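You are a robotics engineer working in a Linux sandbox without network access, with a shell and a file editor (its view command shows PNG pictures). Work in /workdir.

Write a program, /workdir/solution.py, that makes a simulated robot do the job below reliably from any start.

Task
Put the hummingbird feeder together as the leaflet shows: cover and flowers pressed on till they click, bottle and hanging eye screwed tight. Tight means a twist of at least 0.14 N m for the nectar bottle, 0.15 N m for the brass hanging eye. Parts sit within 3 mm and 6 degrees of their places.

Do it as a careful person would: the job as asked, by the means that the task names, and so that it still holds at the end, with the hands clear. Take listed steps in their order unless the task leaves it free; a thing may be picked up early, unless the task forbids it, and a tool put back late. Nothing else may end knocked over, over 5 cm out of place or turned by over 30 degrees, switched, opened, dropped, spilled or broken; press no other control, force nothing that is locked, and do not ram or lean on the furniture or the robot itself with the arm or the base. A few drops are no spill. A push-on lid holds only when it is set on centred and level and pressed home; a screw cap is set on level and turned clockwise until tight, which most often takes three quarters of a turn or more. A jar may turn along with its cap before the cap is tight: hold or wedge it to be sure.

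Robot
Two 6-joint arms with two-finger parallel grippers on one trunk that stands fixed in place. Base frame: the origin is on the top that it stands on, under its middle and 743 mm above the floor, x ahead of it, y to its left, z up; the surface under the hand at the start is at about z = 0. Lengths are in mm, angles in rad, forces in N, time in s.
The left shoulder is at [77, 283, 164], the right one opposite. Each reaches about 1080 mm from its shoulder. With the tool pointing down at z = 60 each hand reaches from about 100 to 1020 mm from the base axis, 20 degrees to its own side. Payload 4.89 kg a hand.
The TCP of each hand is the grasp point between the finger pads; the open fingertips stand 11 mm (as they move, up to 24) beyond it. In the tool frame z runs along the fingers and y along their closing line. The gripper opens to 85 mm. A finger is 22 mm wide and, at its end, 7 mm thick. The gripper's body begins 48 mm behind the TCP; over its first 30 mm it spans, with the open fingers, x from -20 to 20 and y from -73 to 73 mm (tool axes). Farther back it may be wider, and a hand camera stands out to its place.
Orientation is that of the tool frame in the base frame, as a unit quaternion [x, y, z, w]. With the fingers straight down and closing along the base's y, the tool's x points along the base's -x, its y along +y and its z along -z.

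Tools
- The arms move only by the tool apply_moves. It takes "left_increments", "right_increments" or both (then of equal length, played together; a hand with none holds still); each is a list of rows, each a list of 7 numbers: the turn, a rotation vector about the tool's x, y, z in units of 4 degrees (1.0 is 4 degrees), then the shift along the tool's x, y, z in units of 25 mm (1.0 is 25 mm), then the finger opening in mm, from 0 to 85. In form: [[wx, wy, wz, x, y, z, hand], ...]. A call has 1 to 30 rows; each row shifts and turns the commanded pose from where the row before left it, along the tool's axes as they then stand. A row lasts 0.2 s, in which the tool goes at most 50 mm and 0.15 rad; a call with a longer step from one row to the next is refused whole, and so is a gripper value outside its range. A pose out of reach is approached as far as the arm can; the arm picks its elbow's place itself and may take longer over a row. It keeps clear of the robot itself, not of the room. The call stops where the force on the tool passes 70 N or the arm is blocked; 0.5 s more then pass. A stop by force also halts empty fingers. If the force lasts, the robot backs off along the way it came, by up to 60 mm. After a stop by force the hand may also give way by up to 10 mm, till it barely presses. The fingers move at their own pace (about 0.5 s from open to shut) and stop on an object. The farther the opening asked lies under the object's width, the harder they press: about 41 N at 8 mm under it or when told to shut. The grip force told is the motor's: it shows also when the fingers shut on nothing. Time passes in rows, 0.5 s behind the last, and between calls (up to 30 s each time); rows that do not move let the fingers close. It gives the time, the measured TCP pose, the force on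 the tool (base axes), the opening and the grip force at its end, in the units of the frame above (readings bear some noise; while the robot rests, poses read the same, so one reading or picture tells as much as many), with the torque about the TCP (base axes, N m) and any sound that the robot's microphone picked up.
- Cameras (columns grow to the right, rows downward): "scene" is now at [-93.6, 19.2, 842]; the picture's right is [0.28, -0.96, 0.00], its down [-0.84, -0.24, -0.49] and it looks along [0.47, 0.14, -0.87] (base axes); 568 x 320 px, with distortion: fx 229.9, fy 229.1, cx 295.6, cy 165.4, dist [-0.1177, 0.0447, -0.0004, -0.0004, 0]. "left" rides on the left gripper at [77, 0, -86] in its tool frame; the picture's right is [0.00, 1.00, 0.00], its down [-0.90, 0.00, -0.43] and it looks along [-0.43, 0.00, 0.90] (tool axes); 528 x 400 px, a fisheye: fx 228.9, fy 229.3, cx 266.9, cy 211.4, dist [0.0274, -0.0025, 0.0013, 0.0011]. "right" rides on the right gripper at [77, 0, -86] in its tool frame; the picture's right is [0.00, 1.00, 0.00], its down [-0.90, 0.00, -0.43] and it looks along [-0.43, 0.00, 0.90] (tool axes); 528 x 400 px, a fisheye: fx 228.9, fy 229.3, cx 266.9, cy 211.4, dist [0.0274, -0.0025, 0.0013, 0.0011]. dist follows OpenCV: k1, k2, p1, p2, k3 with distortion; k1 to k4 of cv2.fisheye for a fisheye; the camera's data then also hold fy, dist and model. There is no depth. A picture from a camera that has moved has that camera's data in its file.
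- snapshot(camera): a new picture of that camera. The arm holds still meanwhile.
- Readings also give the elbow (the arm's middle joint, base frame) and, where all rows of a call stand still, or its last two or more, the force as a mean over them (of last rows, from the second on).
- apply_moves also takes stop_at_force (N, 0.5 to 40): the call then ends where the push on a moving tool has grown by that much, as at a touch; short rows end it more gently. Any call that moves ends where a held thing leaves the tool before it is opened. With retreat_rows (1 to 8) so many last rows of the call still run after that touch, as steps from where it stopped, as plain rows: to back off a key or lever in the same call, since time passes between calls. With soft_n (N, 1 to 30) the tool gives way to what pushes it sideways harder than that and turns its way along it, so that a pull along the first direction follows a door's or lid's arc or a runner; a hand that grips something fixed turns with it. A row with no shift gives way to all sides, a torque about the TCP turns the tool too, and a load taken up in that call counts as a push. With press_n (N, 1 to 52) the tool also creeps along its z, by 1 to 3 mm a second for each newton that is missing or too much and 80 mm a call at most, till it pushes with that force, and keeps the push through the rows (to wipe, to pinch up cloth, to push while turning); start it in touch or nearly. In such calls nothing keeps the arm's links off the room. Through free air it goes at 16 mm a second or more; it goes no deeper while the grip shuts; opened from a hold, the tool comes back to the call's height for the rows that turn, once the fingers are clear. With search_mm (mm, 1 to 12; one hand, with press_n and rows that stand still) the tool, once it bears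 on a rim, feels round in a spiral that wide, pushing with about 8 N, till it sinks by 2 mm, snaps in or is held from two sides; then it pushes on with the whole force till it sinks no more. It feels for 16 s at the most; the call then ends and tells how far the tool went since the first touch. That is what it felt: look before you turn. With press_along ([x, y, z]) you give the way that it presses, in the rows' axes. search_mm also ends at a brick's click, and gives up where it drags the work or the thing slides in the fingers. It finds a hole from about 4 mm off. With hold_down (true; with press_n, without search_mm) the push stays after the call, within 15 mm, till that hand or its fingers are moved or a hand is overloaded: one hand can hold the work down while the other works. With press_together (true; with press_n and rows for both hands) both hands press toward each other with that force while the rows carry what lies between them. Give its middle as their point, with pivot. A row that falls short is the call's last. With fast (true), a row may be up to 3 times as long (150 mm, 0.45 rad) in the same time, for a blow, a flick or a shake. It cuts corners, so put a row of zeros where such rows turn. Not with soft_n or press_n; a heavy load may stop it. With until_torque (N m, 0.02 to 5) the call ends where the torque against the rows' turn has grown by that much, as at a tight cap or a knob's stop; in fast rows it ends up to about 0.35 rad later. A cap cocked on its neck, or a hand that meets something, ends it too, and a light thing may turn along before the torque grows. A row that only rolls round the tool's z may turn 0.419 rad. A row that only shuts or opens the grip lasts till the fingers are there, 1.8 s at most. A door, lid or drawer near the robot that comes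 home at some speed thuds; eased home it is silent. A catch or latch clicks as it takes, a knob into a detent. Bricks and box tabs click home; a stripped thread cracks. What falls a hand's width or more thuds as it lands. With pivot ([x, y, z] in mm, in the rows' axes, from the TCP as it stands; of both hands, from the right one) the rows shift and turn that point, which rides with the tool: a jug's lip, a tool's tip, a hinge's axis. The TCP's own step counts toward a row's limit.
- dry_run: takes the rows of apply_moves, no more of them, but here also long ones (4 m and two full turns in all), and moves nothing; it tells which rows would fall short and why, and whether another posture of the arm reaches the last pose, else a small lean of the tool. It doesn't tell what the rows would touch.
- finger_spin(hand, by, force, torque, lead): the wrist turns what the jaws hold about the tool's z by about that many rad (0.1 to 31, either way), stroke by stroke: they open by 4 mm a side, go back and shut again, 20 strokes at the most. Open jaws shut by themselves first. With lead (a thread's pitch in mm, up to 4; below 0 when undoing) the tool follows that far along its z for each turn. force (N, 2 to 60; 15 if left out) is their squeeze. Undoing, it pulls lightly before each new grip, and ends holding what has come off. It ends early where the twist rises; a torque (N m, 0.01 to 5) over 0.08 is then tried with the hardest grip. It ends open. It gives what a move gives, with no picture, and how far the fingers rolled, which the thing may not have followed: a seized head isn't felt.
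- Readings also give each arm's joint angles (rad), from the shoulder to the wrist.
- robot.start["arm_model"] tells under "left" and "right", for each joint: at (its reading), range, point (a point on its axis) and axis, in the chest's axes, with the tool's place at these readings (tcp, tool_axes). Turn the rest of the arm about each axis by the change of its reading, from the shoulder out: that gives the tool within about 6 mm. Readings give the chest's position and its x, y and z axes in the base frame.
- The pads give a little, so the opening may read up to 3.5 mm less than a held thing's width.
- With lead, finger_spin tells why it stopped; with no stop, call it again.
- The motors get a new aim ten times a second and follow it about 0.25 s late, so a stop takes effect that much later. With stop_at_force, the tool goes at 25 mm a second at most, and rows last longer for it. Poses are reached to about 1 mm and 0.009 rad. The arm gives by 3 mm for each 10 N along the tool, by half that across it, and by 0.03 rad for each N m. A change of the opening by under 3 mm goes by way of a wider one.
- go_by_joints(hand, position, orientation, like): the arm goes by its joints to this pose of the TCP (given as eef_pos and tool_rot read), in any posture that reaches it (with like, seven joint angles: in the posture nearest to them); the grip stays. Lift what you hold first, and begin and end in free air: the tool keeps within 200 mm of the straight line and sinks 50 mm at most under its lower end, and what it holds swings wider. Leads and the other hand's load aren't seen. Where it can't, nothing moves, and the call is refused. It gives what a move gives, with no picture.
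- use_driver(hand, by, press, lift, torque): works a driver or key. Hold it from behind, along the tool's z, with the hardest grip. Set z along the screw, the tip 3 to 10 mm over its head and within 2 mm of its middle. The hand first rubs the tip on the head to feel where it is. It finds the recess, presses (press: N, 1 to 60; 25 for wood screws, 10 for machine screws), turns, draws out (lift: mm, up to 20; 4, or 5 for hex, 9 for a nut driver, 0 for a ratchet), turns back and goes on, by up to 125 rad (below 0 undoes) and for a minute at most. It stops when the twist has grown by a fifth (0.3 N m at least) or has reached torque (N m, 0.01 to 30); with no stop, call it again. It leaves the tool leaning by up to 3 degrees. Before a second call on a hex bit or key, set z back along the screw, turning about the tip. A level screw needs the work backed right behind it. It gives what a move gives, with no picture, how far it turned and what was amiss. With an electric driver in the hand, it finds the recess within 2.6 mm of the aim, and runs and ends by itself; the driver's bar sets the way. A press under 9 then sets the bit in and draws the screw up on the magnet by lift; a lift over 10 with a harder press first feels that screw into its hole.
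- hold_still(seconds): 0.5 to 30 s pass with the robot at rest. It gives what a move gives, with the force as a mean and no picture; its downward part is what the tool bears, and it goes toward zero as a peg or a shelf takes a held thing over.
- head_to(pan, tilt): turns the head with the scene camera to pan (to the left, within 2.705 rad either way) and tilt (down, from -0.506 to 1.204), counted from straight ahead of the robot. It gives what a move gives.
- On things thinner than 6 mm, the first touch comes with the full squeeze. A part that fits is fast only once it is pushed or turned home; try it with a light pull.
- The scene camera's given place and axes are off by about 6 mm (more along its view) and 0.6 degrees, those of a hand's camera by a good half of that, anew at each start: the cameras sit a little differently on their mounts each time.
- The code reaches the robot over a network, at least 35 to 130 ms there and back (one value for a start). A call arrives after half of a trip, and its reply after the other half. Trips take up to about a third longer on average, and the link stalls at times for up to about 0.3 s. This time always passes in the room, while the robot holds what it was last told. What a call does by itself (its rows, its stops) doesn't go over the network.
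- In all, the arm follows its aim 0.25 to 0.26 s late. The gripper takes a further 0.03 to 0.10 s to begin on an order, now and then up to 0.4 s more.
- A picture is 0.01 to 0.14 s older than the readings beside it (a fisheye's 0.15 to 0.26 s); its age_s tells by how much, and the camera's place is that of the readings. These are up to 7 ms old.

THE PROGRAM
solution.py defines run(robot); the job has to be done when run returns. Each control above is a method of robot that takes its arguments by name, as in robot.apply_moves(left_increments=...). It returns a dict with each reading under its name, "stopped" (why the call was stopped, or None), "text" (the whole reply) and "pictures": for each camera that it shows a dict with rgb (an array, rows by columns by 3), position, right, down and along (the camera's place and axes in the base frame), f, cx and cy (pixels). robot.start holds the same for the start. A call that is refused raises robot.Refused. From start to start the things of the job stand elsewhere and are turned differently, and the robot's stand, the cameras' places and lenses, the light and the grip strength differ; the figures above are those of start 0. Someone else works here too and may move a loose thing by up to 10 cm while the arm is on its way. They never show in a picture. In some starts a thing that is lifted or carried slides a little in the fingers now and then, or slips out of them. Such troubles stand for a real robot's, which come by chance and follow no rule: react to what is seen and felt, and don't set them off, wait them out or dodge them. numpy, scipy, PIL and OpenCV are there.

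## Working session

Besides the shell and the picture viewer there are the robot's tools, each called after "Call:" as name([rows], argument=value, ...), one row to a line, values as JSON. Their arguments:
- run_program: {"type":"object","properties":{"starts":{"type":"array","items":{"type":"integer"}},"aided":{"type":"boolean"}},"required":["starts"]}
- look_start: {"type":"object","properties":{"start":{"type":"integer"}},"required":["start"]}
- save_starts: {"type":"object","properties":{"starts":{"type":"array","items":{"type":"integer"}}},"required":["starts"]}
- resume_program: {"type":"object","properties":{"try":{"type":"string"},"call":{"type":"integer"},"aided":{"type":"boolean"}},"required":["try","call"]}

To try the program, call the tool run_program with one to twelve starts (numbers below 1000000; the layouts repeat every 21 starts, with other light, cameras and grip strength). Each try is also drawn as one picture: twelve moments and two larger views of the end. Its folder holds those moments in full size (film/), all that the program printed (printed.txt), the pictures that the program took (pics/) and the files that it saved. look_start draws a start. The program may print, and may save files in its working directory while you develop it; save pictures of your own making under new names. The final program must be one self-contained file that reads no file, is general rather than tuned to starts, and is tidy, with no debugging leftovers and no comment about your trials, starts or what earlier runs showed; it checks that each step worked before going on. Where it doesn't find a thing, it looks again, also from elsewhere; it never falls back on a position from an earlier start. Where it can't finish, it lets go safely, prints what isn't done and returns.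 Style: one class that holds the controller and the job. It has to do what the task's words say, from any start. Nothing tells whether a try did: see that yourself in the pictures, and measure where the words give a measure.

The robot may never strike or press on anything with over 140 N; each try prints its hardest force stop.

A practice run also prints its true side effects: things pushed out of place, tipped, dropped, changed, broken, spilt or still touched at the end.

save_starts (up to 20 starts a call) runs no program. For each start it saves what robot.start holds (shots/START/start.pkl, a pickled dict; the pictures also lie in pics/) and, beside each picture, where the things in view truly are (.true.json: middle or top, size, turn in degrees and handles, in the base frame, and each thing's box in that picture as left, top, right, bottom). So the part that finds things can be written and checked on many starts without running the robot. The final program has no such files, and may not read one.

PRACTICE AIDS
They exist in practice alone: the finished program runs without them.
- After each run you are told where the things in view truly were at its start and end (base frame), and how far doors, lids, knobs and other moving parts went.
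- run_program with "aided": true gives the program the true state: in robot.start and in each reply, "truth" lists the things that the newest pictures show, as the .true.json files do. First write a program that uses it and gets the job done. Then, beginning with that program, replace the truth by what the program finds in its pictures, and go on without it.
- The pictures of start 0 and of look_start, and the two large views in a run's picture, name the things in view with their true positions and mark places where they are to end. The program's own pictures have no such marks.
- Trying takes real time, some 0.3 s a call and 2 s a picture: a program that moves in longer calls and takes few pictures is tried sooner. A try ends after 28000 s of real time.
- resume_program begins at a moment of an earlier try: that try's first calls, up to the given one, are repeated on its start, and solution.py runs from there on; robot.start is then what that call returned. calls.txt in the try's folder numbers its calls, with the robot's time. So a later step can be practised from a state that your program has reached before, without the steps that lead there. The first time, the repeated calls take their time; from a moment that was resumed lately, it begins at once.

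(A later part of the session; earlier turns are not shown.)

```bash
cd /workdir && cat src/g3_handling.py
```

```text
    # ------------------------------------------------------------ picking up and putting down

    def grasps(self, part, lean):
        """Tool poses (stance, offset on the pad) that hold a part with this extra lean, their costs, and the part's width."""
        tilt, bearing = tilt_of(part.pose), np.arctan2(part.pose[1, 2], part.pose[0, 2])
        height, deepest, width = GRIPS[part.kind][-1 if tilt > 0.3 else 0]
        point, leans = apply(part.pose, height * UP), {lean, -lean}
        lowest = point[2] - deepest if tilt <= 0.3 else self.floor_at(point) + 1.8
        if tilt > 2.6:
            stances = [(yaw, way * (0.75 - lean), 0) for yaw in YAWS for way in (-1, 1)]
        elif tilt > 0.3:
            stances = [(bearing + np.pi * (way > 0), way * tilt / 2 + more, 0) for way in (-1, 1) for more in leans]
        elif part.kind == "eye":
            stances = [(yaw_of(part.pose) + half + askew, slope, 12 * abs(askew))
                       for half in (0, np.pi) for askew in (0, -0.3, 0.3, -0.6, 0.6) for slope in leans]
        else:
            stances = [(yaw, slope, 0) for yaw in YAWS for slope in leans]
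        poses, costs = [], []
        for (yaw, slope, cost), side in itertools.product(stances, (0, -4, 4, -7, 7)):
            axes = fingers_down(yaw, slope)
            corner = 11 * abs(axes[2, 0]) + side * axes[2, 0]
            depth = min(deepest, (point[2] - lowest - corner) / np.cos(slope))
            sound = depth > -1 and abs(slope) < 1.1 and (slope or not side or part.kind not in PITCH)
            poses.append(frame(point - axes @ [side, 0, fingertip(width) - depth], axes))
            costs.append(cost + 0.5 * abs(side) + 0.6 * (deepest - depth) if sound else np.inf)
        return np.reshape(poses, (-1, 5, 4, 4)), np.reshape(costs, (-1, 5)), width

    def best_grasp(self, part, hands):
        """The hand, pose, opening and width of the roomiest grasp among those that lean least, or None."""
        for squeeze, lean in [*itertools.product((0.0, SQUEEZE), (0.0, 0.2, 0.4, 0.6)), (SQUEEZE, 0.8), (SQUEEZE, 1.0)]:
            poses, costs, width = self.grasps(part, lean)
            ways = poses[:, :, None] @ np.array([frame(-back * UP) for back in (0, 15, 40, HOVER)])
            options, efforts = [], {}
            for hand in hands:
                room = self.workable(hand, ways[:, 0, ::3].reshape(-1, 4, 4), -50.0, width + 15, squeeze).reshape(-1, 2).min(1)
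                for tool_z in part.shunned[hand]:
                    room[poses[:, 0, :3, 2] @ tool_z > 0.985] = -1
                roll = self.roll(hand, poses[:, 0])
                effort = 0.5 * abs(roll - self.roll(hand)) + 0.5 * abs(roll) + 3 * hands.index(hand) - 0.1 * np.minimum(room, 12)
                efforts[hand] = np.where(room >= 0, effort, np.inf)
            for extra in (15, 9):
                opening = max(width, 27 if part.kind == "eye" else 15) + extra
                balls = placed_balls(ways.reshape(-1, 4, 4), hand_balls(opening)).reshape(costs.size, -1, 4)
                room = self.room_from_things(balls, [part]).reshape(costs.shape)
                own = distance_to(part.kind, apply(inverse(part.pose), balls[..., :3])) - balls[..., 3]
                fits = (room > 1) & (own.min(1).reshape(costs.shape) > -0.5)
                for hand in hands:
                    cost = np.where(fits, costs + efforts[hand][:, None] - 1.5 * np.minimum(room, 5) - 0.2 * extra, np.inf)
                    options.append((cost.min(), hand, poses.reshape(-1, 4, 4)[cost.argmin()], opening, width))
            cost, *choice = min(options, key=lambda option: option[0])
            if cost < np.inf:
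                return choice
        return None

    def find(self, part):
        """Chooses a hand for a loose part and finds the part with its camera. Gives the hand and its view."""
        hands = sorted(HANDS, key=lambda hand: (hand not in self.calibrated, hand == "left"))
        choice = self.best_grasp(part, hands)
        hand = choice[0] if choice else min(HANDS, key=lambda hand: abs(np.linalg.norm(part.pose[:3, 3] - self.shoulder[hand]) - 550))
        self.calibrate(hand)
        middle, size = middle_of(part.kind, part.pose), extent(part.kind)[1]
        roll = 1.3 * (part.tries % 3 - 1) * bool(part.tries)
        for distance, slant, aside, reach in ((165 + size, 0.8, 0, 130), (300 + size, 0.5, 0.9, 170), (380 + size, 0.45, -1.5, 400)):
            views = self.look_at(hand, middle, distance, slant, roll + aside)
            if views and self.recognise(part, views, reach):
                if tilt_of(part.pose) > 0.3:
                    views += self.look_at(hand, middle_of(part.kind, part.pose), 165 + size, 0.5, self.roll(hand) - 1.6 * np.sign(self.roll(hand)))
                    self.recognise(part, views, 30)
                return hand, views
        self.survey()
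        raise RuntimeError(f"the {NAMES[part.kind]} had to be searched for")

    def hover(self, part):
        """Brings an open hand over a loose part, measuring it until the grasp stands firm. Gives that grasp."""
        hand, views = self.find(part)
        for number in range(5):
            choice = self.best_grasp(part, [hand])
            if choice is None:
                part.shunned[hand].clear()
                raise RuntimeError(f"no room to grip the {NAMES[part.kind]}")
            _, grasp, opening, _ = choice
            above = grasp @ frame(-HOVER * UP)
            change = inverse(self.tool(hand)) @ above
            if abs(self.command[hand] - opening) > 1:
                self.fingers(hand, opening)
            there = number and np.linalg.norm(change[:3, 3]) < 12 and np.linalg.norm(turn_vector(change[:3, :3])) < 0.6
            if there:
                if np.linalg.norm(change[:3, 3]) > 4 or np.linalg.norm(turn_vector(change[:3, :3])) > 0.1:
                    self.move(hand, above)
                if self.in_reach(hand, straight(above, grasp)):
                    return choice
            if there or not self.travel(hand, above, [grasp]):
                part.shunned[hand].append(grasp[:3, 2])
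                raise RuntimeError(f"no way to the {NAMES[part.kind]}")
            view = self.look(hand)
            views = (views[:2] if self.shows(part, view) > 0.25 else []) + [view]
            if not self.recognise(part, views, 30 if len(views) > 1 else 150):
                raise RuntimeError(f"the {NAMES[part.kind]} is no longer where it was")
            for block in self.of_kind("block"):
                if distance_to("block", apply(inverse(block.pose), part.pose[:3, 3])) < 60:
                    self.refine(block, views, self.others(block))
        raise RuntimeError(f"the {NAMES[part.kind]} does not show clearly")

    def grip(self, part, hand, grasp, opening, width):
        """Goes in from the hovering pose and shuts the fingers on a part."""
        for back, step, within in ((20, 8.0, 1.6), (0, 4.0, 0.9)):
            if self.move(hand, grasp @ frame(-back * UP), step, stop_at_force=4.0):
                self.back_off(hand)
                raise RuntimeError(f"the fingers met something on the way to the {NAMES[part.kind]}")
            self.settle(hand, grasp @ frame(-back * UP), within)
        self.shut(hand, width)
        if not max(width - 4, 2.0) < self.width(hand) < width + 3.5:
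            self.fingers(hand, opening)
            self.back_off(hand)
            raise RuntimeError(f"the fingers did not shut on the {NAMES[part.kind]}")
        part.hand, part.width, part.opening, part.seated, self.held = hand, self.width(hand), opening, part in self.feeder, part
        part.grip = GRIPS[part.kind][-1 if tilt_of(part.pose) > 0.3 else 0][0] * UP
        self.square(part)

    def square(self, part):
        """Notes how a part sits in the hand, given that the pads have centred it and lined it up."""
        pose = inverse(self.tool(part.hand)) @ part.pose
        along = unit(pose[:3, 2] * [1, 0, 1])
        across = unit(pose[:3, 1] - along * (along @ pose[:3, 1]))
        if part.kind == "eye" and part.width < 12:
            across = np.array([0, np.sign(across[1]), 0])
        axes = np.column_stack([np.cross(across, along), across, along])
        part.in_hand = frame(apply(pose, part.grip) * [1, 0, 1] - axes @ part.grip, axes)

    def carried(self):
        """Pose of the held part. Raises an error if it has turned in the fingers or left them."""
        part, width = self.held, self.width(self.held.hand)
        part.pose = self.tool(part.hand) @ part.in_hand
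        if width < 2.0:
            self.held, self.dropped = None, part
            raise RuntimeError(f"the {NAMES[part.kind]} slipped out of the fingers")
        if width < part.width - 3.5:
            part.width = width
            raise RuntimeError(f"the {NAMES[part.kind]} turned in the fingers")
        return part.pose

    def fit_held(self, view):
        """Measures how the held part sits in the hand, as it may have slid or swung. Tells whether it was made out."""
        part = self.held
        pivot = frame(apply(self.carried(), part.grip), view["tool"][:3, :3])

        def fit_from(slide, swing):
            start = shifted(pivot @ frame(axes=turn([0, swing, 0])) @ inverse(pivot) @ part.pose, -slide * UP)
            trial, spread = SimpleNamespace(kind=part.kind, pose=start), [0.9, 0.4, 1.5, 0.01, 0.05 if swing else 0.02, 0.01]
            agreement = fit_edges([dict(view)], [([trial], shifted(pivot, -slide * UP), spread)], [], [0.8, 0, 0, 0, 0, 0],
                                  (8, 5, 3, 2, 1.5, 1.5))
            moved = abs(trial.pose[2, 3] - part.pose[2, 3])
            return agreement - 0.03 * min(moved, 2.5) - 0.002 * moved - 0.07 * bool(swing) - 0.1 * abs(swing), slide, trial.pose

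        trials = [fit_from(slide, 0) for slide in (np.arange(0, 40, 4) if part.kind == "bottle" else np.arange(-12, 13, 3))]
        merit, slide, _ = max(trials, key=lambda trial: trial[0])
        slides = () if part.kind == "flower" else (slide,) if merit > 0.42 else (slide, -6, 0, 4, 9)
        trials += [fit_from(slide, swing) for slide in slides for swing in np.arange(-6.5, 7) * 0.13]
        merit, _, part.pose = max(trials, key=lambda trial: trial[0])
        part.in_hand = inverse(view["tool"]) @ part.pose
        return merit > 0.3

    def lift(self, by):
        self.move(self.held.hand, shifted(self.tool(self.held.hand), by * UP), 6.0)
        self.carried()

    def lower(self, pose, force, step):
        """Lowers the held part towards a pose until it bears on something. Gives the pose it has then."""
        part = self.held
        self.play(part.hand, straight(self.tool(part.hand), pose @ inverse(part.in_hand), step), stop_at_force=force)
        return self.carried()

    def let_go(self):
        part, self.held = self.held, None
        self.release(part)
        self.back_off(part.hand)

    @contextlib.contextmanager
    def supposing(self, things):
        """Meanwhile plans are made as if these were the things on the table."""
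        things, self.things = self.things, things
        try:
            yield
        finally:
            self.things = things

    def at_turn_of(self, part):
        """The things as they will be when the parts that go on before this one are on the feeder."""
        foot, earlier = self.feeder[0].pose, ORDER[:ORDER.index(part.kind)]
        stack = [SimpleNamespace(kind=kind, pose=shifted(foot, FITS[kind][3] * UP)) for kind in earlier if kind != "flower"]
        return [thing for thing in self.things if thing.kind not in earlier] + stack

    def free_spots(self, part):
        """Places round the feeder where the held part could be set down, the ones that are easy to get at first."""
        middle, size = extent(part.kind)
        spots = np.vstack([self.feeder[0].pose[:3, 3] + radius * heading(YAWS) for radius in (150, 185, 220)])
        space = np.min([distance_to(thing.kind, apply(inverse(thing.pose), spots + 12 * UP)) for thing in self.others(part)], 0)
        space -= min(size, 72)
        spots, space = spots[space > 12], space[space > 12]
        over = [frame(spot + (2 * middle[2] + 40) * UP, fingers_down(yaw, lean)) for spot in spots for yaw in YAWS[::3] for lean in (0, 0.7)]
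        with self.supposing(self.at_turn_of(part)):
            handy = (self.workable(part.hand, np.reshape(over, (-1, 4, 4)), 0.0, 60.0) > 5).reshape(-1, 16).mean(1)
        used = sum(np.linalg.norm(spots - spot, axis=1) < 50 for spot in part.spots)
        return spots[np.argsort(np.linalg.norm(spots - part.pose[:3, 3], axis=1) - 6 * np.minimum(space, 70) - 1200 * handy + 200 * used)]

    def put_down(self):
        """Sets the held part on a free spot near the feeder, upright or as near to it as the hand can turn it."""
        part, hand = self.held, self.held.hand
        self.fit_held(self.look(hand))
        lean = np.arctan2(-part.in_hand[0, 2], -part.in_hand[2, 2])
        lean = lean if abs(lean) < 1.15 else 0.8 * np.sign(lean)
        for spot in self.free_spots(part)[:10]:
            poses = []
            for yaw in YAWS:
                axes = fingers_down(yaw, lean) @ part.in_hand[:3, :3]
                lowest = min((cloud @ axes[2]).min() for _, cloud in solids(part.kind))
                poses.append(frame([*(spot - axes @ extent(part.kind)[0])[:2], -lowest], axes))
            tools = np.array(poses) @ inverse(part.in_hand)
            raised = [tools + frame(8 * UP) - np.eye(4), tools + frame(40 * UP) - np.eye(4), tools @ frame(-HOVER * UP)]
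            room = np.min([self.workable(hand, each, 3.0, part.opening) for each in raised], axis=0)
            for k in [k for k in np.argsort(abs(self.roll(hand, tools) - self.roll(hand))) if room[k] >= 0][:6:3]:
                if self.travel(hand, raised[1][k], [tools[k]]):
                    self.move(hand, raised[0][k], 8.0, stop_at_force=4.0)
                    self.settle(hand, raised[0][k])
                    self.lower(shifted(poses[k], -5 * UP), 2.5, 0.7)
                    part.spots.append(spot)
                    return self.let_go()
        raise RuntimeError(f"no free spot for the {NAMES[part.kind]}")

    def pick_up(self, part):
        """Grips a loose part, lifts it clear and draws back the way the hand came."""
        try:
            self.grip(part, *self.hover(part))
            raised = shifted(self.tool(part.hand), (12 + self.floor_at(part.pose[:3, 3])) * UP)
            self.play(part.hand, [*straight(self.tool(part.hand), raised, 6.0), *straight(raised, raised @ frame(-55 * UP), 12.0)])
            self.carried()
        except RuntimeError:
            part.tries += 1
            raise

    def reach_over(self, hand, poses):
        """Brings the shut fingers to the handiest of these poses, each 9 mm over a spot to press on. Gives that pose or None."""
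        self.fingers(hand, 0)
        room = np.minimum(self.workable(hand, poses, 0.0), self.workable(hand, poses + frame(-9 * UP) - np.eye(4), -15.0))
        room[self.workable(hand, poses @ frame(-HOVER * UP), 8.0) < 0] = -1
        for k in [k for k in np.argsort(0.5 * abs(self.roll(hand, poses)) - np.minimum(room, 8)) if room[k] >= 0][:6]:
            if self.travel(hand, poses[k] @ frame(-HOVER * UP), [poses[k]]):
                if self.move(hand, poses[k], 8.0, stop_at_force=3.0):
                    return self.back_off(hand)
                self.settle(hand, poses[k], 1.0)
                return poses[k]
        return None

    def drag(self, part):
        """Presses a fingertip on a loose part and pulls it the way that is most open."""
        hand, _ = self.find(part)
        spot = patch_of(part.kind, part.pose)
        spot[2] = max(apply(part.pose, cloud)[:, 2].max() for _, cloud in solids(part.kind))
        pose = self.reach_over(hand, np.array([fingertip_over(spot, yaw, lean) for yaw in YAWS for lean in (-0.4, 0, 0.4)]))
        if pose is None:
            raise RuntimeError(f"no way to the {NAMES[part.kind]}")
        pulls = 50 * heading(YAWS)
        ends = np.array([shifted(pose, pull) for pull in pulls])
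        points = np.vstack([apply(part.pose, cloud[::4]) for _, cloud in solids(part.kind)]) + pulls[:, None]
        space = np.min([distance_to(thing.kind, apply(inverse(thing.pose), points)).min(1) for thing in self.others(part)], 0)
        pull = pulls[np.argmax(np.minimum(space, 2 * self.workable(hand, ends, -30.0) - 30))]
        if self.move(hand, shifted(pose, -14 * UP), 0.8, stop_at_force=3.0):
            self.move(hand, shifted(self.tool(hand), pull), 3.0, stop_at_force=10.0)
            part.pose = shifted(part.pose, pull)
        self.back_off(hand)
        self.fingers(hand, 42)

    def make_room(self, part):
        """Moves away a loose part that keeps the hands from this one, or else drags this one into the open."""
        neighbours = [other for other in self.others(part) if other.kind in ORDER and other not in self.feeder]
        for other in sorted(neighbours, key=lambda other: gap(other.pose, part.pose))[:3]:
            with self.supposing(self.others(other)):
                freed = self.best_grasp(part, HANDS)
            if freed and self.best_grasp(other, HANDS):
                self.pick_up(other)
                return self.put_down()
        if part.kind != "bottle" or tilt_of(part.pose) > 0.3:
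            self.drag(part)

    def next_part(self, kind):
        """The loose part of this kind that is to be taken next. Searches the table if none is known."""
        if not self.loose(kind):
            self.survey()
        if not self.loose(kind):
            raise RuntimeError(f"no {NAMES[kind]} was found")
        part = min(self.loose(kind), key=lambda part: (part.tries, gap(part.pose, self.feeder[0].pose)))
        if part.tries and not self.best_grasp(part, HANDS):
            self.make_room(part)
        return part

    def set_out(self, kind):
        """Moves a part to a handy spot if it will be hard to get at once the feeder stands tall."""
        part = self.next_part(kind)
        with self.supposing(self.at_turn_of(part)):
            choice = self.best_grasp(part, HANDS)
        if not choice or np.pi - tilt_of(choice[1]) > (0.1 if kind in PITCH else 0.25):
            self.pick_up(part)
            self.put_down()

    def fetch(self, kind):
        """Ends with a part of this kind hanging straight in the fingers. Sets it down first if it cannot be held so."""
        part = self.next_part(kind)
        for lean in (0.1,) * 5 if kind in PITCH else (0.25, 0.25, 0.45, 0.45, 0.45):
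            self.pick_up(part)
            if np.pi - tilt_of(part.in_hand) < lean and tilt_of(part.pose) < 0.15:
                return part
            self.put_down()
        part.tries += 1
        raise RuntimeError(f"the {NAMES[kind]} does not stay upright")
```

```bash
cd /workdir && cat src/g4_job.py
```

```text
    # ------------------------------------------------------------ putting parts on

    def seats(self, kind):
        """Poses in which a part of this kind is home on the feeder as it now stands."""
        base, places, spins = self.feeder[:2][-1].pose, [np.zeros(3)], YAWS[::6] if kind == "cover" else YAWS
        if kind == "flower":
            filled = [thing.pose[:3, 3] for thing in self.feeder if thing.kind == "flower"]
            places = [hole for hole in HOLES if all(np.linalg.norm(apply(base, hole) - flower) > 25 for flower in filled)]
        elif kind in ("roof", "cup", "eye"):
            places = [apply(inverse(base) @ thing.pose, 192 * UP) for thing in self.feeder if thing.kind == "bottle"] or places
        return np.array([frame([*apply(base, place)[:2], FITS[kind][3]], turn(UP * (yaw_of(base) + spin)))
                         for place in places for spin in spins])

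    def over_seat(self, part):
        return min(gap(seat, part.pose) for seat in self.seats(part.kind)) < 8

    def bring(self, part):
        """Carries the held part to the feeder, measures both, and holds the part over its seat. Gives that seat."""
        hand, (rim, _, _, home) = part.hand, FITS[part.kind]
        aside = 45 + max(radius for radius, _ in SHAPES[part.kind]["profile"])
        for number in range(4):
            tools = self.seats(part.kind) @ inverse(part.in_hand)
            clear = self.feeder_top() + 22 - home
            rise = max(clear, self.feeder_top() + 0.9 * aside - tools[0, 2, 3]) + 50 * number
            lookouts = (tools + frame(rise * UP) - np.eye(4)) @ frame([-aside, 0, 0])
            room = np.minimum(self.workable(hand, tools, 0.5, part.width + 8), self.workable(hand, lookouts))
            cost = abs(self.roll(hand, tools) - (2.6 if part.kind in PITCH else self.roll(hand) / 2)) - 0.5 * np.minimum(room, 6)
            for k in [k for k in np.argsort(cost) if room[k] >= 0][:4]:
                if self.travel(hand, lookouts[k], [tools[k]]):
                    break
            else:
                raise RuntimeError(f"no way to the feeder with the {NAMES[part.kind]}")
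            view = self.look(hand)
            if not self.fit_held(view) or np.pi - tilt_of(part.in_hand) > (0.12 if part.kind in PITCH else 0.5):
                raise RuntimeError(f"the {NAMES[part.kind]} has turned in the fingers")
            if self.fit_feeder([view]):
                seat = self.seats(part.kind)[k]
                tool = seat @ inverse(part.in_hand)
                if gap(tool, tools[k]) < 30 and np.linalg.norm(turn_vector(tool[:3, :3] @ tools[k][:3, :3].T)) < 0.35:
                    self.move(hand, shifted(tool, clear * UP), 15.0)
                    self.carried()
                    return seat
        raise RuntimeError("the feeder is not to be seen")

    def hold_at(self, pose):
        """Brings the held part's foot over the place of this pose."""
        part = self.held
        for _ in range(3):
            error = (pose - self.carried())[:3, 3]
            if np.linalg.norm(error * [1, 1, 0.3]) < 0.45 * FITS[part.kind][2]:
                return
            self.move(part.hand, pose @ inverse(part.in_hand), 6.0, stop_at_force=4.0)

    def tap(self, part, aim, depth):
        """Lowers the held part from this pose until it touches, by this depth at most. Gives its pose then."""
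        self.hold_at(aim)
        force = 4.0 if part.kind in SNAPS else 2.5
        return self.lower(shifted(self.carried(), (aim[2, 3] - depth - part.pose[2, 3]) * UP), force, 0.8)

    def feel_in(self, part, seat):
        """Taps the held part on the likeliest spots round its seat. Tells whether it sank in, and else lifts it clear."""
        rim, sink, capture, home = FITS[part.kind]
        spots = np.stack(np.meshgrid(*[np.arange(-4, 4.1, 0.25)] * 2), -1).reshape(-1, 2)
        belief = (1 + (spots ** 2).sum(1) / 2.5) ** -3
        catches = np.exp(-(np.linalg.norm(spots[:, None] - spots, axis=-1) / capture) ** 4)
        start = rim + 5
        if part.kind == "eye":
            rim = self.tap(part, shifted(seat, [4, 0, start - home]), 10)[2, 3]
            start = rim + 2.5
        for _ in range(12):
            if part.pose[2, 3] < start:
                self.lift(start - part.pose[2, 3])
            pose = self.tap(part, shifted(seat, [*spots[np.argmax(catches @ belief)], start - home]), start - rim + sink + 2.5)
            apart = np.linalg.norm(spots - (pose - seat)[:2, 3], axis=1) / capture
            if pose[2, 3] < rim - 0.6 * sink:
                part.axis = seat[:2, 3] + np.average(spots, 0, belief / (1 + (apart / 1.4) ** 6))
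                return True
            belief *= 1 - 0.85 * np.exp(-apart ** 4)
            rim = max(rim, pose[2, 3] - 0.3)
            start = rim + 2.5
        self.lift(self.feeder_top() + 22 - part.pose[2, 3])
        return False

    def clicked(self, part):
        return part.kind in SNAPS and "snap" in self.sounds[part.heard:]

    def sprung(self):
        """Whether a snap joint was heard to spring open and not to take again."""
        pops = self.sounds.count("pop")
        return pops > 0 and self.sounds.count("snap") - pops < sum(thing.kind in SNAPS for thing in self.feeder)

    def press(self, part):
        """Lowers the held part to its seat. Pushes harder each time until it clicks, if it is to click."""
        home = FITS[part.kind][3]
        for force in (4.0, 5.5, 7.0, 9.0) if part.kind in SNAPS else (2.5,):
            if self.carried()[2, 3] > home + 8:
                self.lower(shifted(part.pose, (home + 5 - part.pose[2, 3]) * UP), 2.5, 2.0)
            self.lower(shifted(part.pose, (home - 6 - part.pose[2, 3]) * UP), force, 0.5)
            if part.kind not in SNAPS or self.clicked(part) and part.pose[2, 3] < home + 2.5:
                return
            self.lift(1.0)

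    def twist(self, part, angle, **options):
        """Turns the held part clockwise about the thread's axis, as far as one call can."""
        pose = self.carried()
        angles = yaw_of(pose) - np.linspace(0, angle, int(angle / 0.135) + 2)[1:31]
        poses = [frame([*part.axis, pose[2, 3]], turn(UP * each)) @ inverse(part.in_hand) for each in angles]
        self.play(part.hand, poses, **options)
        self.carried()

    def tighten(self, part, push):
        """Turns the held part a little by the wrist alone, pushing down and yielding sideways. Gives the torque against that."""
        self.call("apply_moves", **{part.hand + "_increments": [[0, 0, 0.43, 0, 0, 0, 0]] * 2}, press_n=push, soft_n=1.0)
        self.carried()
        return self.reading[part.hand + "_ft_torque"][2]

    def wind_back(self, part, firmly):
        """Lets go of a part that is being screwed on, turns the wrist back and takes hold again.

        The eye's ring can also be turned between fingers that stay a little apart, which does not rock the feeder.
        """
        hand, (height, depth, width) = part.hand, TWIST_GRIPS[part.kind]
        back = np.pi * (self.roll(hand) < -0.7) + part.slack * firmly if part.kind == "eye" else 2.75 - self.roll(hand)
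        axes, count = turn(UP * (yaw_of(self.tool(hand)) + np.pi + back)), int(back / 0.35) + 1
        part.level = np.clip(self.carried()[2, 3] - 0.5 * bool(part.slack), FITS[part.kind][3], part.level)
        part.grip, part.opening, part.slack = height * UP, 42.0, 0.0 if firmly else 0.26
        part.in_hand = inverse(frame((height - depth + fingertip(width)) * UP, fingers_down(0)))
        self.release(part)
        self.fingers(hand, 76)
        self.call("apply_moves", **{hand + "_increments": [[0, 0, -np.degrees(back) / 4 / count, 0, 0, 0, 76]] * count})
        if not (any(self.fit_feeder([self.look(hand)]) for _ in range(2)) and self.over_seat(part)):
            raise RuntimeError(f"the feeder has shifted under the {NAMES[part.kind]}")
        part.axis = self.seats(part.kind)[0, :2, 3]
        self.settle(hand, frame([*part.axis, part.level], axes) @ inverse(part.in_hand), 0.7 if firmly else 1.2)
        if firmly:
            self.shut(hand, width)
        else:
            self.fingers(hand, width + 12, width + 6)
        part.width = self.width(hand) if firmly else width

    def screw(self, part):
        """Turns the held part, stroke by stroke until it resists and then in short steps. Tells whether it got tight.

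        A push from above keeps the dish from turning along. The turning ends at once if a snap joint springs open.
        """
        hand, torques, turned = part.hand, [], 0.0
        self.square(part)
        part.level, part.slack = self.carried()[2, 3], 0.0
        while turned < 2 * np.pi * (2 + 6 / PITCH[part.kind]) and len(torques) < 30 and self.sounds.count("pop") == self.mended:
            before = self.roll(hand)
            if before < -2.5 or torques and (part.slack or part.grip[2] != TWIST_GRIPS[part.kind][0]):
                self.wind_back(part, bool(torques) or part.kind != "eye")
            elif torques:
                torques.append(self.tighten(part, 4.0 + 0.15 * max(len(torques) - 12, 0)))
            else:
                options = dict(until_torque=0.06) if part.slack else dict(until_torque=0.08, press_n=2.5)
                self.twist(part, before + 2.75, **options)
                torques = [0.0] * bool(self.reading["stopped"] or part.slack and turned > 8 * np.pi)
            turned += max(before - self.roll(hand), 0.06)
            if sum(sorted(torques[-6:])[-3:]) > 3 * TIGHT:
                return True
            if len(torques) > 4 and np.mean(torques[-4:]) < 0.05:
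                torques = []
        return False

    def poke(self, hand, spots):
        """Presses lightly with the shut fingers on one of these spots of the feeder, reaching in from the side."""
        bearings = np.arctan2(*(self.feeder[0].pose[:3, 3] - spots).T[1::-1])
        pose = self.reach_over(hand, np.array([fingertip_over(spot, bearing + aside, lean) for spot, bearing in zip(spots, bearings)
                                               for lean in (0.6, 0.8, 0.95) for aside in (0.0, -0.4, 0.4)]))
        if pose is not None:
            for force in (4.0, 7.0):
                if self.sprung():
                    self.move(hand, shifted(pose, -15 * UP), 0.6, stop_at_force=force)
                    self.move(hand, shifted(self.tool(hand), 4 * UP))
            self.back_off(hand)

    def snap_back(self, hand):
        """Presses on the cover, and then on each flower, until a joint that has sprung open clicks again."""
        self.calibrate(hand)
        self.view_feeder(hand, 40, 200 + self.feeder_top() / 3, 0.8, 0.0)
        between = apply(self.feeder[1].pose, HOLES @ turn(UP * np.pi / 4))
        for spots in [between] + [apply(thing.pose, [15.5 * UP]) for thing in self.feeder if thing.kind == "flower"]:
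            if self.sprung():
                self.poke(hand, spots)
        self.fingers(hand, 42)

    def mend(self, anyway=False):
        """Presses home again what has sprung open since the last time."""
        for hand in ("right", "left"):
            if self.sprung() and (anyway or self.sounds.count("pop") > self.mended):
                self.attempt(self.snap_back, hand, 2)
        self.mended = self.sounds.count("pop")

    def inspect(self, part):
        """Looks at a part that was put on and measures how high it sits. Tells whether it is on the feeder."""
        home, left_at = FITS[part.kind][3], part.pose[2, 3]
        part.pose = frame(min(self.seats(part.kind), key=lambda seat: gap(seat, part.pose))[:3, 3], turn(UP * yaw_of(part.pose)))
        self.feeder.append(part)
        for roll in (self.roll(part.hand) / 2, 2.0, -2.0):
            views = self.view_feeder(part.hand, middle_of(part.kind, part.pose)[2], 170 + extent(part.kind)[1], 0.8, roll)
            trials = []
            for above in {0, 3, max(round(left_at - home), 0)}:
                trial = SimpleNamespace(kind=part.kind, pose=shifted(part.pose, above * UP))
                agreement = fit_edges(views, [([trial], frame(trial.pose[:3, 3]), [0.2, 0.2, 3, 0, 0, 0])], self.others(part))
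                trials.append((agreement * (self.shows(trial, views[0]) > 0.2), trial.pose[2, 3]))
            if max(trials)[0] > 0.3:
                part.pose[2, 3] = max(trials)[1]
                return True
        self.feeder.remove(part)
        part.pose = frame(part.pose[:3, 3] * [1, 1, 0])
        return False

    def grip_again(self, part):
        """Takes hold of a part that is on the feeder but not yet home."""
        choice = self.best_grasp(part, [part.hand])
        if choice:
            self.fingers(part.hand, choice[2])
        if not (choice and self.travel(part.hand, choice[1] @ frame(-HOVER * UP)) and self.fit_feeder([self.look(part.hand)])):
            raise RuntimeError(f"no way back to the {NAMES[part.kind]}")
        self.grip(part, *(self.best_grasp(part, [part.hand]) or choice))
        self.feeder.remove(part)
        part.axis = part.pose[:2, 3]

    def mount(self, kind):
        """Puts one part on the feeder, makes it fast, and checks by ear and by sight that it is home."""
        self.mend()
        part, fresh = self.feeder[-1], self.feeder[-1].fast
        if fresh:
            part = self.fetch(kind)
            part.heard = len(self.sounds)
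            part.seated = any(self.feel_in(part, self.bring(part)) for _ in range(3))
            if not part.seated:
                raise RuntimeError(f"the {NAMES[kind]} does not go in")
        else:
            self.grip_again(part)
        if kind in PITCH:
            taken = self.screw(part)
        else:
            self.press(part)
            taken = kind not in SNAPS or self.clicked(part)
        leeway = 2.0 if not self.clicked(part) else 5.0 if part.pose[2, 3] < FITS[kind][3] + 2.5 else 3.0
        part.opening = part.width + 8 if kind == "flower" else part.opening
        self.let_go()
        if not self.inspect(part):
            raise RuntimeError(f"the {NAMES[kind]} did not stay on")
        part.fast = (taken or kind in SNAPS and not fresh) and part.pose[2, 3] < FITS[kind][3] + leeway
        if not part.fast:
            raise RuntimeError(f"the {NAMES[kind]} is not home yet")
        if not taken:
            print(f"The {NAMES[kind]} looks home, but was not heard to click.")
        part.pose[2, 3] = FITS[kind][3]

    def recover(self):
        """Leaves the hands empty and free after a step that went wrong. A part that is in its seat stays there."""
        if self.held and self.held.seated:
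            self.held, self.dropped = None, self.held
        for _ in range(3):
            try:
                if self.held:
                    over_feeder = gap(self.carried(), self.feeder[0].pose) < 60
                    self.lift(max(self.feeder_top() + 20 - self.held.pose[2, 3], 0) * over_feeder)
                    self.put_down()
            except (RuntimeError, self.robot.Refused) as trouble:
                print(f"While setting a part down: {trouble}")
        if self.held:
            self.lower(shifted(self.held.pose, -(self.held.pose[2, 3] + 20) * UP), 3.0, 4.0)
            self.let_go()
        part, self.dropped = self.dropped, None
        if part:
            self.release(part)
            self.back_off(part.hand)
            if not ((part.seated or self.over_seat(part)) and self.inspect(part)):
                part.pose = frame(part.pose[:3, 3] * [1, 1, 0])

    def attempt(self, step, kind, times):
        """Tries a step until it works. Tells whether it did."""
        for _ in range(times):
            try:
                step(kind)
                return True
            except (RuntimeError, self.robot.Refused) as trouble:
                print(f"Trying again: {trouble}")
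                self.recover()
        return False

    def assemble(self):
        self.survey()
        for number, kind in enumerate(ORDER):
            for later in ORDER[number + 1:] if kind == "bottle" else ():
                self.attempt(self.set_out, later, 3)
            if not self.attempt(self.mount, kind, 8):
                raise RuntimeError("still to go on: " + ", ".join(NAMES[kind] for kind in ORDER[number:]))
        self.mend(anyway=True)
        if self.sprung():
            raise RuntimeError("all parts are on, but a snap joint has sprung open")

    def run(self):
        try:
            self.assemble()
            print("The feeder is put together.")
        except (RuntimeError, self.robot.Refused) as trouble:
            print(f"Not done: {trouble}")
        for hand in HANDS:
            self.park(hand)


def run(robot):
    FeederJob(robot).run()
```

```bash
cd /workdir && cat src/a_head.py src/b_parts.py; rm -f log.txt; tail -5 solution.py
```

```text
"""Puts the hummingbird feeder together: cover, four flowers, bottle, roof, ant moat, hanging eye.

Parts are found by colour in the scene and hand pictures and then measured by fitting their
outlines. Lengths are in mm, angles in rad, forces in N, torques in N m. A frame is a 4 x 4 matrix.
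"""
import contextlib
import functools
import itertools
import re
from types import SimpleNamespace

import cv2
import numpy as np
from scipy.spatial.transform import Rotation

UP = np.array([0.0, 0.0, 1.0])
HANDS = ("left", "right")


# ---------------------------------------------------------------- frames

def unit(v):
    v = np.asarray(v, float)
    return v / (np.linalg.norm(v, axis=-1, keepdims=True) + 1e-12)


def turn(vector):
    return Rotation.from_rotvec(vector).as_matrix()


def turn_vector(matrix):
    return Rotation.from_matrix(matrix).as_rotvec()


def wrap(angle, period=2 * np.pi):
    return (angle + period / 2) % period - period / 2


def heading(angle):
    return np.stack([np.cos(angle), np.sin(angle), np.zeros_like(angle)], -1)


def frame(position=(0, 0, 0), axes=None):
    out = np.eye(4)
    out[:3, 3] = position
    if axes is not None:
        out[:3, :3] = axes
    return out


def inverse(pose):
    return frame(-pose[:3, :3].T @ pose[:3, 3], pose[:3, :3].T)


def apply(pose, points):
    return np.asarray(points, float) @ pose[:3, :3].T + pose[:3, 3]


def shifted(pose, by):
    return frame(pose[:3, 3] + by, pose[:3, :3])


def tilt_of(pose):
    return float(np.arccos(np.clip(pose[2, 2], -1, 1)))


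def yaw_of(pose):
    return float(np.arctan2(pose[1, 0], pose[0, 0]))


def gap(a, b):
    """Distance on the table between two frames."""
    return float(np.linalg.norm(a[:2, 3] - b[:2, 3]))


def fingers_down(yaw, lean=0.0):
    """Tool axes: the camera looks towards yaw and the fingers lean that way from straight down."""
    return turn(UP * yaw) @ turn([0, -lean, 0]) @ np.diag([-1.0, 1.0, -1.0])



# ---------------------------------------------------------------- shapes

def circle(radius, height, count=None, centre=(0, 0)):
    """Points and tangents of a level circle."""
    angles = np.linspace(0, 2 * np.pi, count or int(np.clip(radius * 2.5, 14, 100)), endpoint=False)
    return radius * heading(angles) + [*centre, height], heading(angles + np.pi / 2)


def wire(corners, step=5.0):
    """Points and tangents along straight pieces, the corners left out."""
    points, tangents = [], []
    for a, b in zip(corners[:-1], corners[1:]):
        count = max(1, int(np.linalg.norm(b - a) / step))
        points.append(a + (np.arange(count)[:, None] + 0.5) / count * (b - a))
        tangents.append(np.tile(unit(b - a), (count, 1)))
    return np.vstack(points), np.vstack(tangents)


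PERCH = 87.8 * heading(np.arange(17) * np.pi / 8) + 12 * UP
SPOKES = [np.outer([68, 84], heading(np.pi / 4 + k * np.pi / 2)) + 12 * UP for k in range(4)]
HOLES = 46.0 * heading(np.arange(4) * np.pi / 2) + 10.5 * UP
BLOCK = np.array([90.0, 60.0, 10.0])
BLOCK_FOOT = np.array([[1, 1, 0], [-1, 1, 0], [-1, -1, 0], [1, -1, 0], [1, 1, 0]]) * BLOCK
RING = tuple(a[:, [0, 2, 1]] + [0, 0, z] for a, z in zip(circle(12.5, 0, 28), (29.5, 0)))

# Each part is a profile (radius, height) turned about its z axis, with its foot at z = 0.
# blob: colour, height and radius of the patch it is found by; creases: circles that show as edges;
# lines: other edges; tubes: (points, tangents, radius); bulk: the profile to keep clear of; tipped: tilts at which it can also rest.
SHAPES = {
    "dish": dict(blob=("green", 18, 55), profile=[(0, 0), (64, 0), (65.5, 30), (62.5, 30), (60, 3), (0, 3)],
                 creases=[(65.5, 30), (62.5, 30)], bulk=[(0, 0), (91, 0), (91, 15), (66, 15), (66, 30), (0, 30)],
                 tubes=[(*wire(PERCH, 8), 2.0)] + [(*wire(spoke, 3), 2.0) for spoke in SPOKES]),
    "cover": dict(blob=("red", 10, 55), creases=[(66.7, 10.5), (19.5, 26.8), (15, 26.8)],
                  profile=[(0, 0), (60, 0), (60, 7), (66.7, 7), (66.7, 10.5), (19.5, 10.5), (19.5, 26.8), (15, 26.8),
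                           (15, 10.5), (0, 10.5)], lines=[circle(4.8, h[2], 16, h[:2]) for h in HOLES]),
    "flower": dict(blob=("yellow", 14, 12), creases=[(4, 0), (13.3, 20.5)], lines=[circle(2.4, 15.5, 30)],
                   profile=[(0, 0), (4, 0), (4, 9), (11.3, 9), (13, 13), (13.3, 20.5), (2.4, 15.5), (0, 15.5)],
                   tipped=(0.89, 1.52, np.pi)),
    "bottle": dict(blob=("copper", 128, 22), creases=[(25.8, 121.2), (26.2, 130), (26, 40.6), (13.8, 1), (2.7, 191)],
                   blurred=(0, 16, 40),
                   profile=[(0, 0), (13, 0), (13, 16), (26, 40), (26, 121.3), (26, 130), (12, 133), (12, 140.5), (2.8, 140.5),
                            (2.8, 192), (0, 192)], tipped=(np.pi / 2,)),
    "roof": dict(blob=("copper", 10, 55), creases=[(70.6, 0.7), (12.9, 21.2), (12.2, 34.4), (3.1, 34.5)],
                 profile=[(0, 18), (12, 18), (70, 0), (70.6, 0), (70.6, 1), (12.5, 21.2), (12.2, 34.4), (0, 34.4)]),
    "cup": dict(blob=("red", 18, 22), creases=[(22.3, 1.4), (24.1, 25.7), (22, 26.6), (7, 28), (3.5, 28)],
                profile=[(0, 0), (22, 0), (24, 26), (22, 26), (19.5, 2), (7, 2), (7, 28), (0, 28)], blurred=(0, 2),
                bulk=[(0, 0), (24, 0), (24, 28), (0, 28)], tipped=(np.pi / 2, np.pi)),
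    "eye": dict(blob=("brass", 10, 10), creases=[(10.8, 0), (11, 11.3)], tubes=[(*RING, 3.0)],
                profile=[(0, 0), (11, 0), (11, 11.3), (4, 11.3), (4, 15), (0, 15)],
                bulk=[(0, 0), (11, 0), (15.5, 24), (15.5, 35), (7, 45), (0, 45)], tipped=(1.83,)),
    "block": dict(blob=("wood", 20, 55), profile=[], creases=[], lines=[wire(BLOCK_FOOT), wire(BLOCK_FOOT + 20 * UP)]),
}
LEAFLET, LEAFLET_SLOPE = np.array([210.0, 96.5, 265.0]), 0.53
ORDER = ("cover", "flower", "flower", "flower", "flower", "bottle", "roof", "cup", "eye")
SNAPS = ("cover", "flower")
NAMES = {"cover": "feeder cover", "flower": "feeding flower", "bottle": "nectar bottle", "roof": "rain roof",
         "cup": "ant moat cup", "eye": "hanging eye", "dish": "nectar dish"}
# Grips on a standing and on a lying part: the height on its axis, how far the fingertips may pass it, the width there.
GRIPS = {"cover": [(20, 7, 39)], "flower": [(16.5, 5, 27), (15, 5, 27)], "bottle": [(158, 16, 5.5), (100, 12, 52)],
         "roof": [(28.5, 5.5, 26)], "cup": [(22, 11, 48), (20, 8, 47)], "eye": [(29.5, 11.5, 6), (29.5, 4, 31)]}
TWIST_GRIPS = {"bottle": (137, 3.7, 24), "eye": GRIPS["eye"][0]}
# Height of a part's foot when it misses and bears on the rim, how far it sinks when it finds its way in,
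# how far off it may be for that, and the height of its foot when it is home.
FITS = {"cover": (30, 4, 2.5, 23), "flower": (34, 4, 2.2, 25), "bottle": (50, 6, 1.3, 34), "roof": (208, 6, 1.2, 156),
        "cup": (226, 6, 1.0, 191.5), "eye": (226, 3, 0.9, 219.5)}
PITCH, TIGHT = {"bottle": 3.0, "eye": 1.0}, 0.2
CELL, BORDER = 0.25, 30.0


@functools.cache
def distance_table(kind, bulky):
    shape = SHAPES[kind]
    profile = np.array(shape.get("bulk", shape["profile"]) if bulky else shape["profile"], float)
    size = np.ceil((profile.max(0) + [BORDER, 2 * BORDER]) / CELL).astype(int)
    solid = np.zeros(size[::-1], np.uint8)
    cv2.fillPoly(solid, [np.round((profile + [0, BORDER]) / CELL).astype(np.int32)], 1)
    outside, inside = (cv2.distanceTransform(side, cv2.DIST_L2, cv2.DIST_MASK_PRECISE) for side in (1 - solid, solid))
    return (outside - np.maximum(inside - 1, 0)) * CELL


def distance_to(kind, points, bulky=True):
    """Signed distance of points, given in the thing's own frame, from its surface."""
    if kind == "block":
        beyond = abs(points - BLOCK[2] * UP) - BLOCK
        return np.linalg.norm(np.maximum(beyond, 0), axis=-1) + np.minimum(beyond.max(-1), 0)
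    if kind == "leaflet":
        face = (LEAFLET_SLOPE * points[..., 2] - LEAFLET[1] - points[..., 1]) / np.hypot(1, LEAFLET_SLOPE)
        return np.maximum(face, (abs(points) - LEAFLET).max(-1))
    table = distance_table(kind, bulky)
    across, up = np.hypot(points[..., 0], points[..., 1]) / CELL, (points[..., 2] + BORDER) / CELL
    column, row = np.minimum(across, table.shape[1] - 1), np.clip(up, 0, table.shape[0] - 1)
    return table[(row + 0.5).astype(int), (column + 0.5).astype(int)] + np.hypot(across - column, up - row) * CELL * 0.8


@functools.cache
def solids(kind):
    """Convex pieces of a thing, each as its colour and a cloud of points."""
    if kind == "block":
        rim = np.vstack([wire(BLOCK_FOOT, 30)[0], BLOCK_FOOT])
        return [("wood", np.vstack([rim, rim + 2 * BLOCK[2] * UP]))]
    shape, pieces = SHAPES[kind], []
    for low, high in zip(shape["profile"][:-1], shape["profile"][1:]):
        if high[1] > low[1]:
            colour = shape["blob"][0] if kind != "bottle" else "pink" if low[1] < 120 else "copper" if low[1] < 140 else "brass"
            pieces.append((colour, np.vstack([circle(*end, 20)[0] for end in (low, high)])))
    if kind == "eye":
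        beads = RING[0][::2, None] + 3.0 * np.vstack([np.eye(3), -np.eye(3)])
        pieces += [("brass", np.vstack(pair)) for pair in zip(beads, np.roll(beads, 1, 0))]
    return pieces


@functools.cache
def extent(kind):
    """Middle of a thing in its own frame, and the radius of a ball round it."""
    points = np.vstack([cloud for _, cloud in solids(kind)])
    middle = UP * points[:, 2].max() / 2
    return middle, np.linalg.norm(points - middle, axis=1).max()


def middle_of(kind, pose):
    return apply(pose, extent(kind)[0])


def crease_of(profile, crease, camera):
    """The part of a crease at which one of the two faces that meet there is turned to the camera."""
    corner = np.argmin(np.linalg.norm(np.subtract(profile, crease), axis=1))
    points, tangents = circle(*crease)
    outward, sight = np.cross(tangents, UP), unit(camera - points)
    facing = [(sight * (rise * outward - spread * UP)).sum(1) > 0.05
              for spread, rise in unit(np.diff(profile[max(corner - 1, 0):corner + 2], axis=0))]
    return points[np.any(facing, 0)], tangents[np.any(facing, 0)]


def edges_of(kind, camera):
    """Points and tangents of all edges and outlines as seen from this point of the part's frame."""
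    shape = SHAPES[kind]
    curves = [crease_of(shape["profile"], crease, camera) for crease in shape["creases"]] + shape.get("lines", [])
    away, towards = np.hypot(camera[0], camera[1]) + 1e-6, np.arctan2(camera[1], camera[0])
    for (r0, z0), (r1, z1) in zip(shape["profile"][:-1], shape["profile"][1:]):
        cosine = (r0 + (r1 - r0) * (camera[2] - z0) / (z1 - z0)) / away if z1 - z0 > 4 else 1
        for side in (-1, 1) if abs(cosine) < 1 and z0 not in shape.get("blurred", ()) else ():
            outward = heading(towards + side * np.arccos(cosine))
            curves.append(wire([r0 * outward + z0 * UP, r1 * outward + z1 * UP], 3.0))
    for points, tangents, radius in shape.get("tubes", []):
        across = radius * unit(np.cross(tangents, camera - points))
        curves += [(points + across, tangents), (points - across, tangents)]
    return tuple(np.vstack(part) for part in zip(*curves))
                F.append(self.reading[h+'_wrist_force']);T.append(sg*self.reading[h+'_ft_torque'][2])
            p1=n();self.let_go();self.feeder.append(part);F=np.array(F)
            self.log('NOTE CYC',var,'steps',len(F),'pop',p1-p0,'rel',n()-p1,'Flat',f1(np.sqrt((F[:,:2]**2).sum(1).mean())),'Fz',f1([F[:,2].mean(),F[:,2].std()]),f'T{np.mean(T):.2f}')
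            part.pose=frame(min(self.seats('eye'),key=lambda q:gap(q,part.pose))[:3,3],turn(UP*yaw_of(part.pose)))
        self.mend()
```

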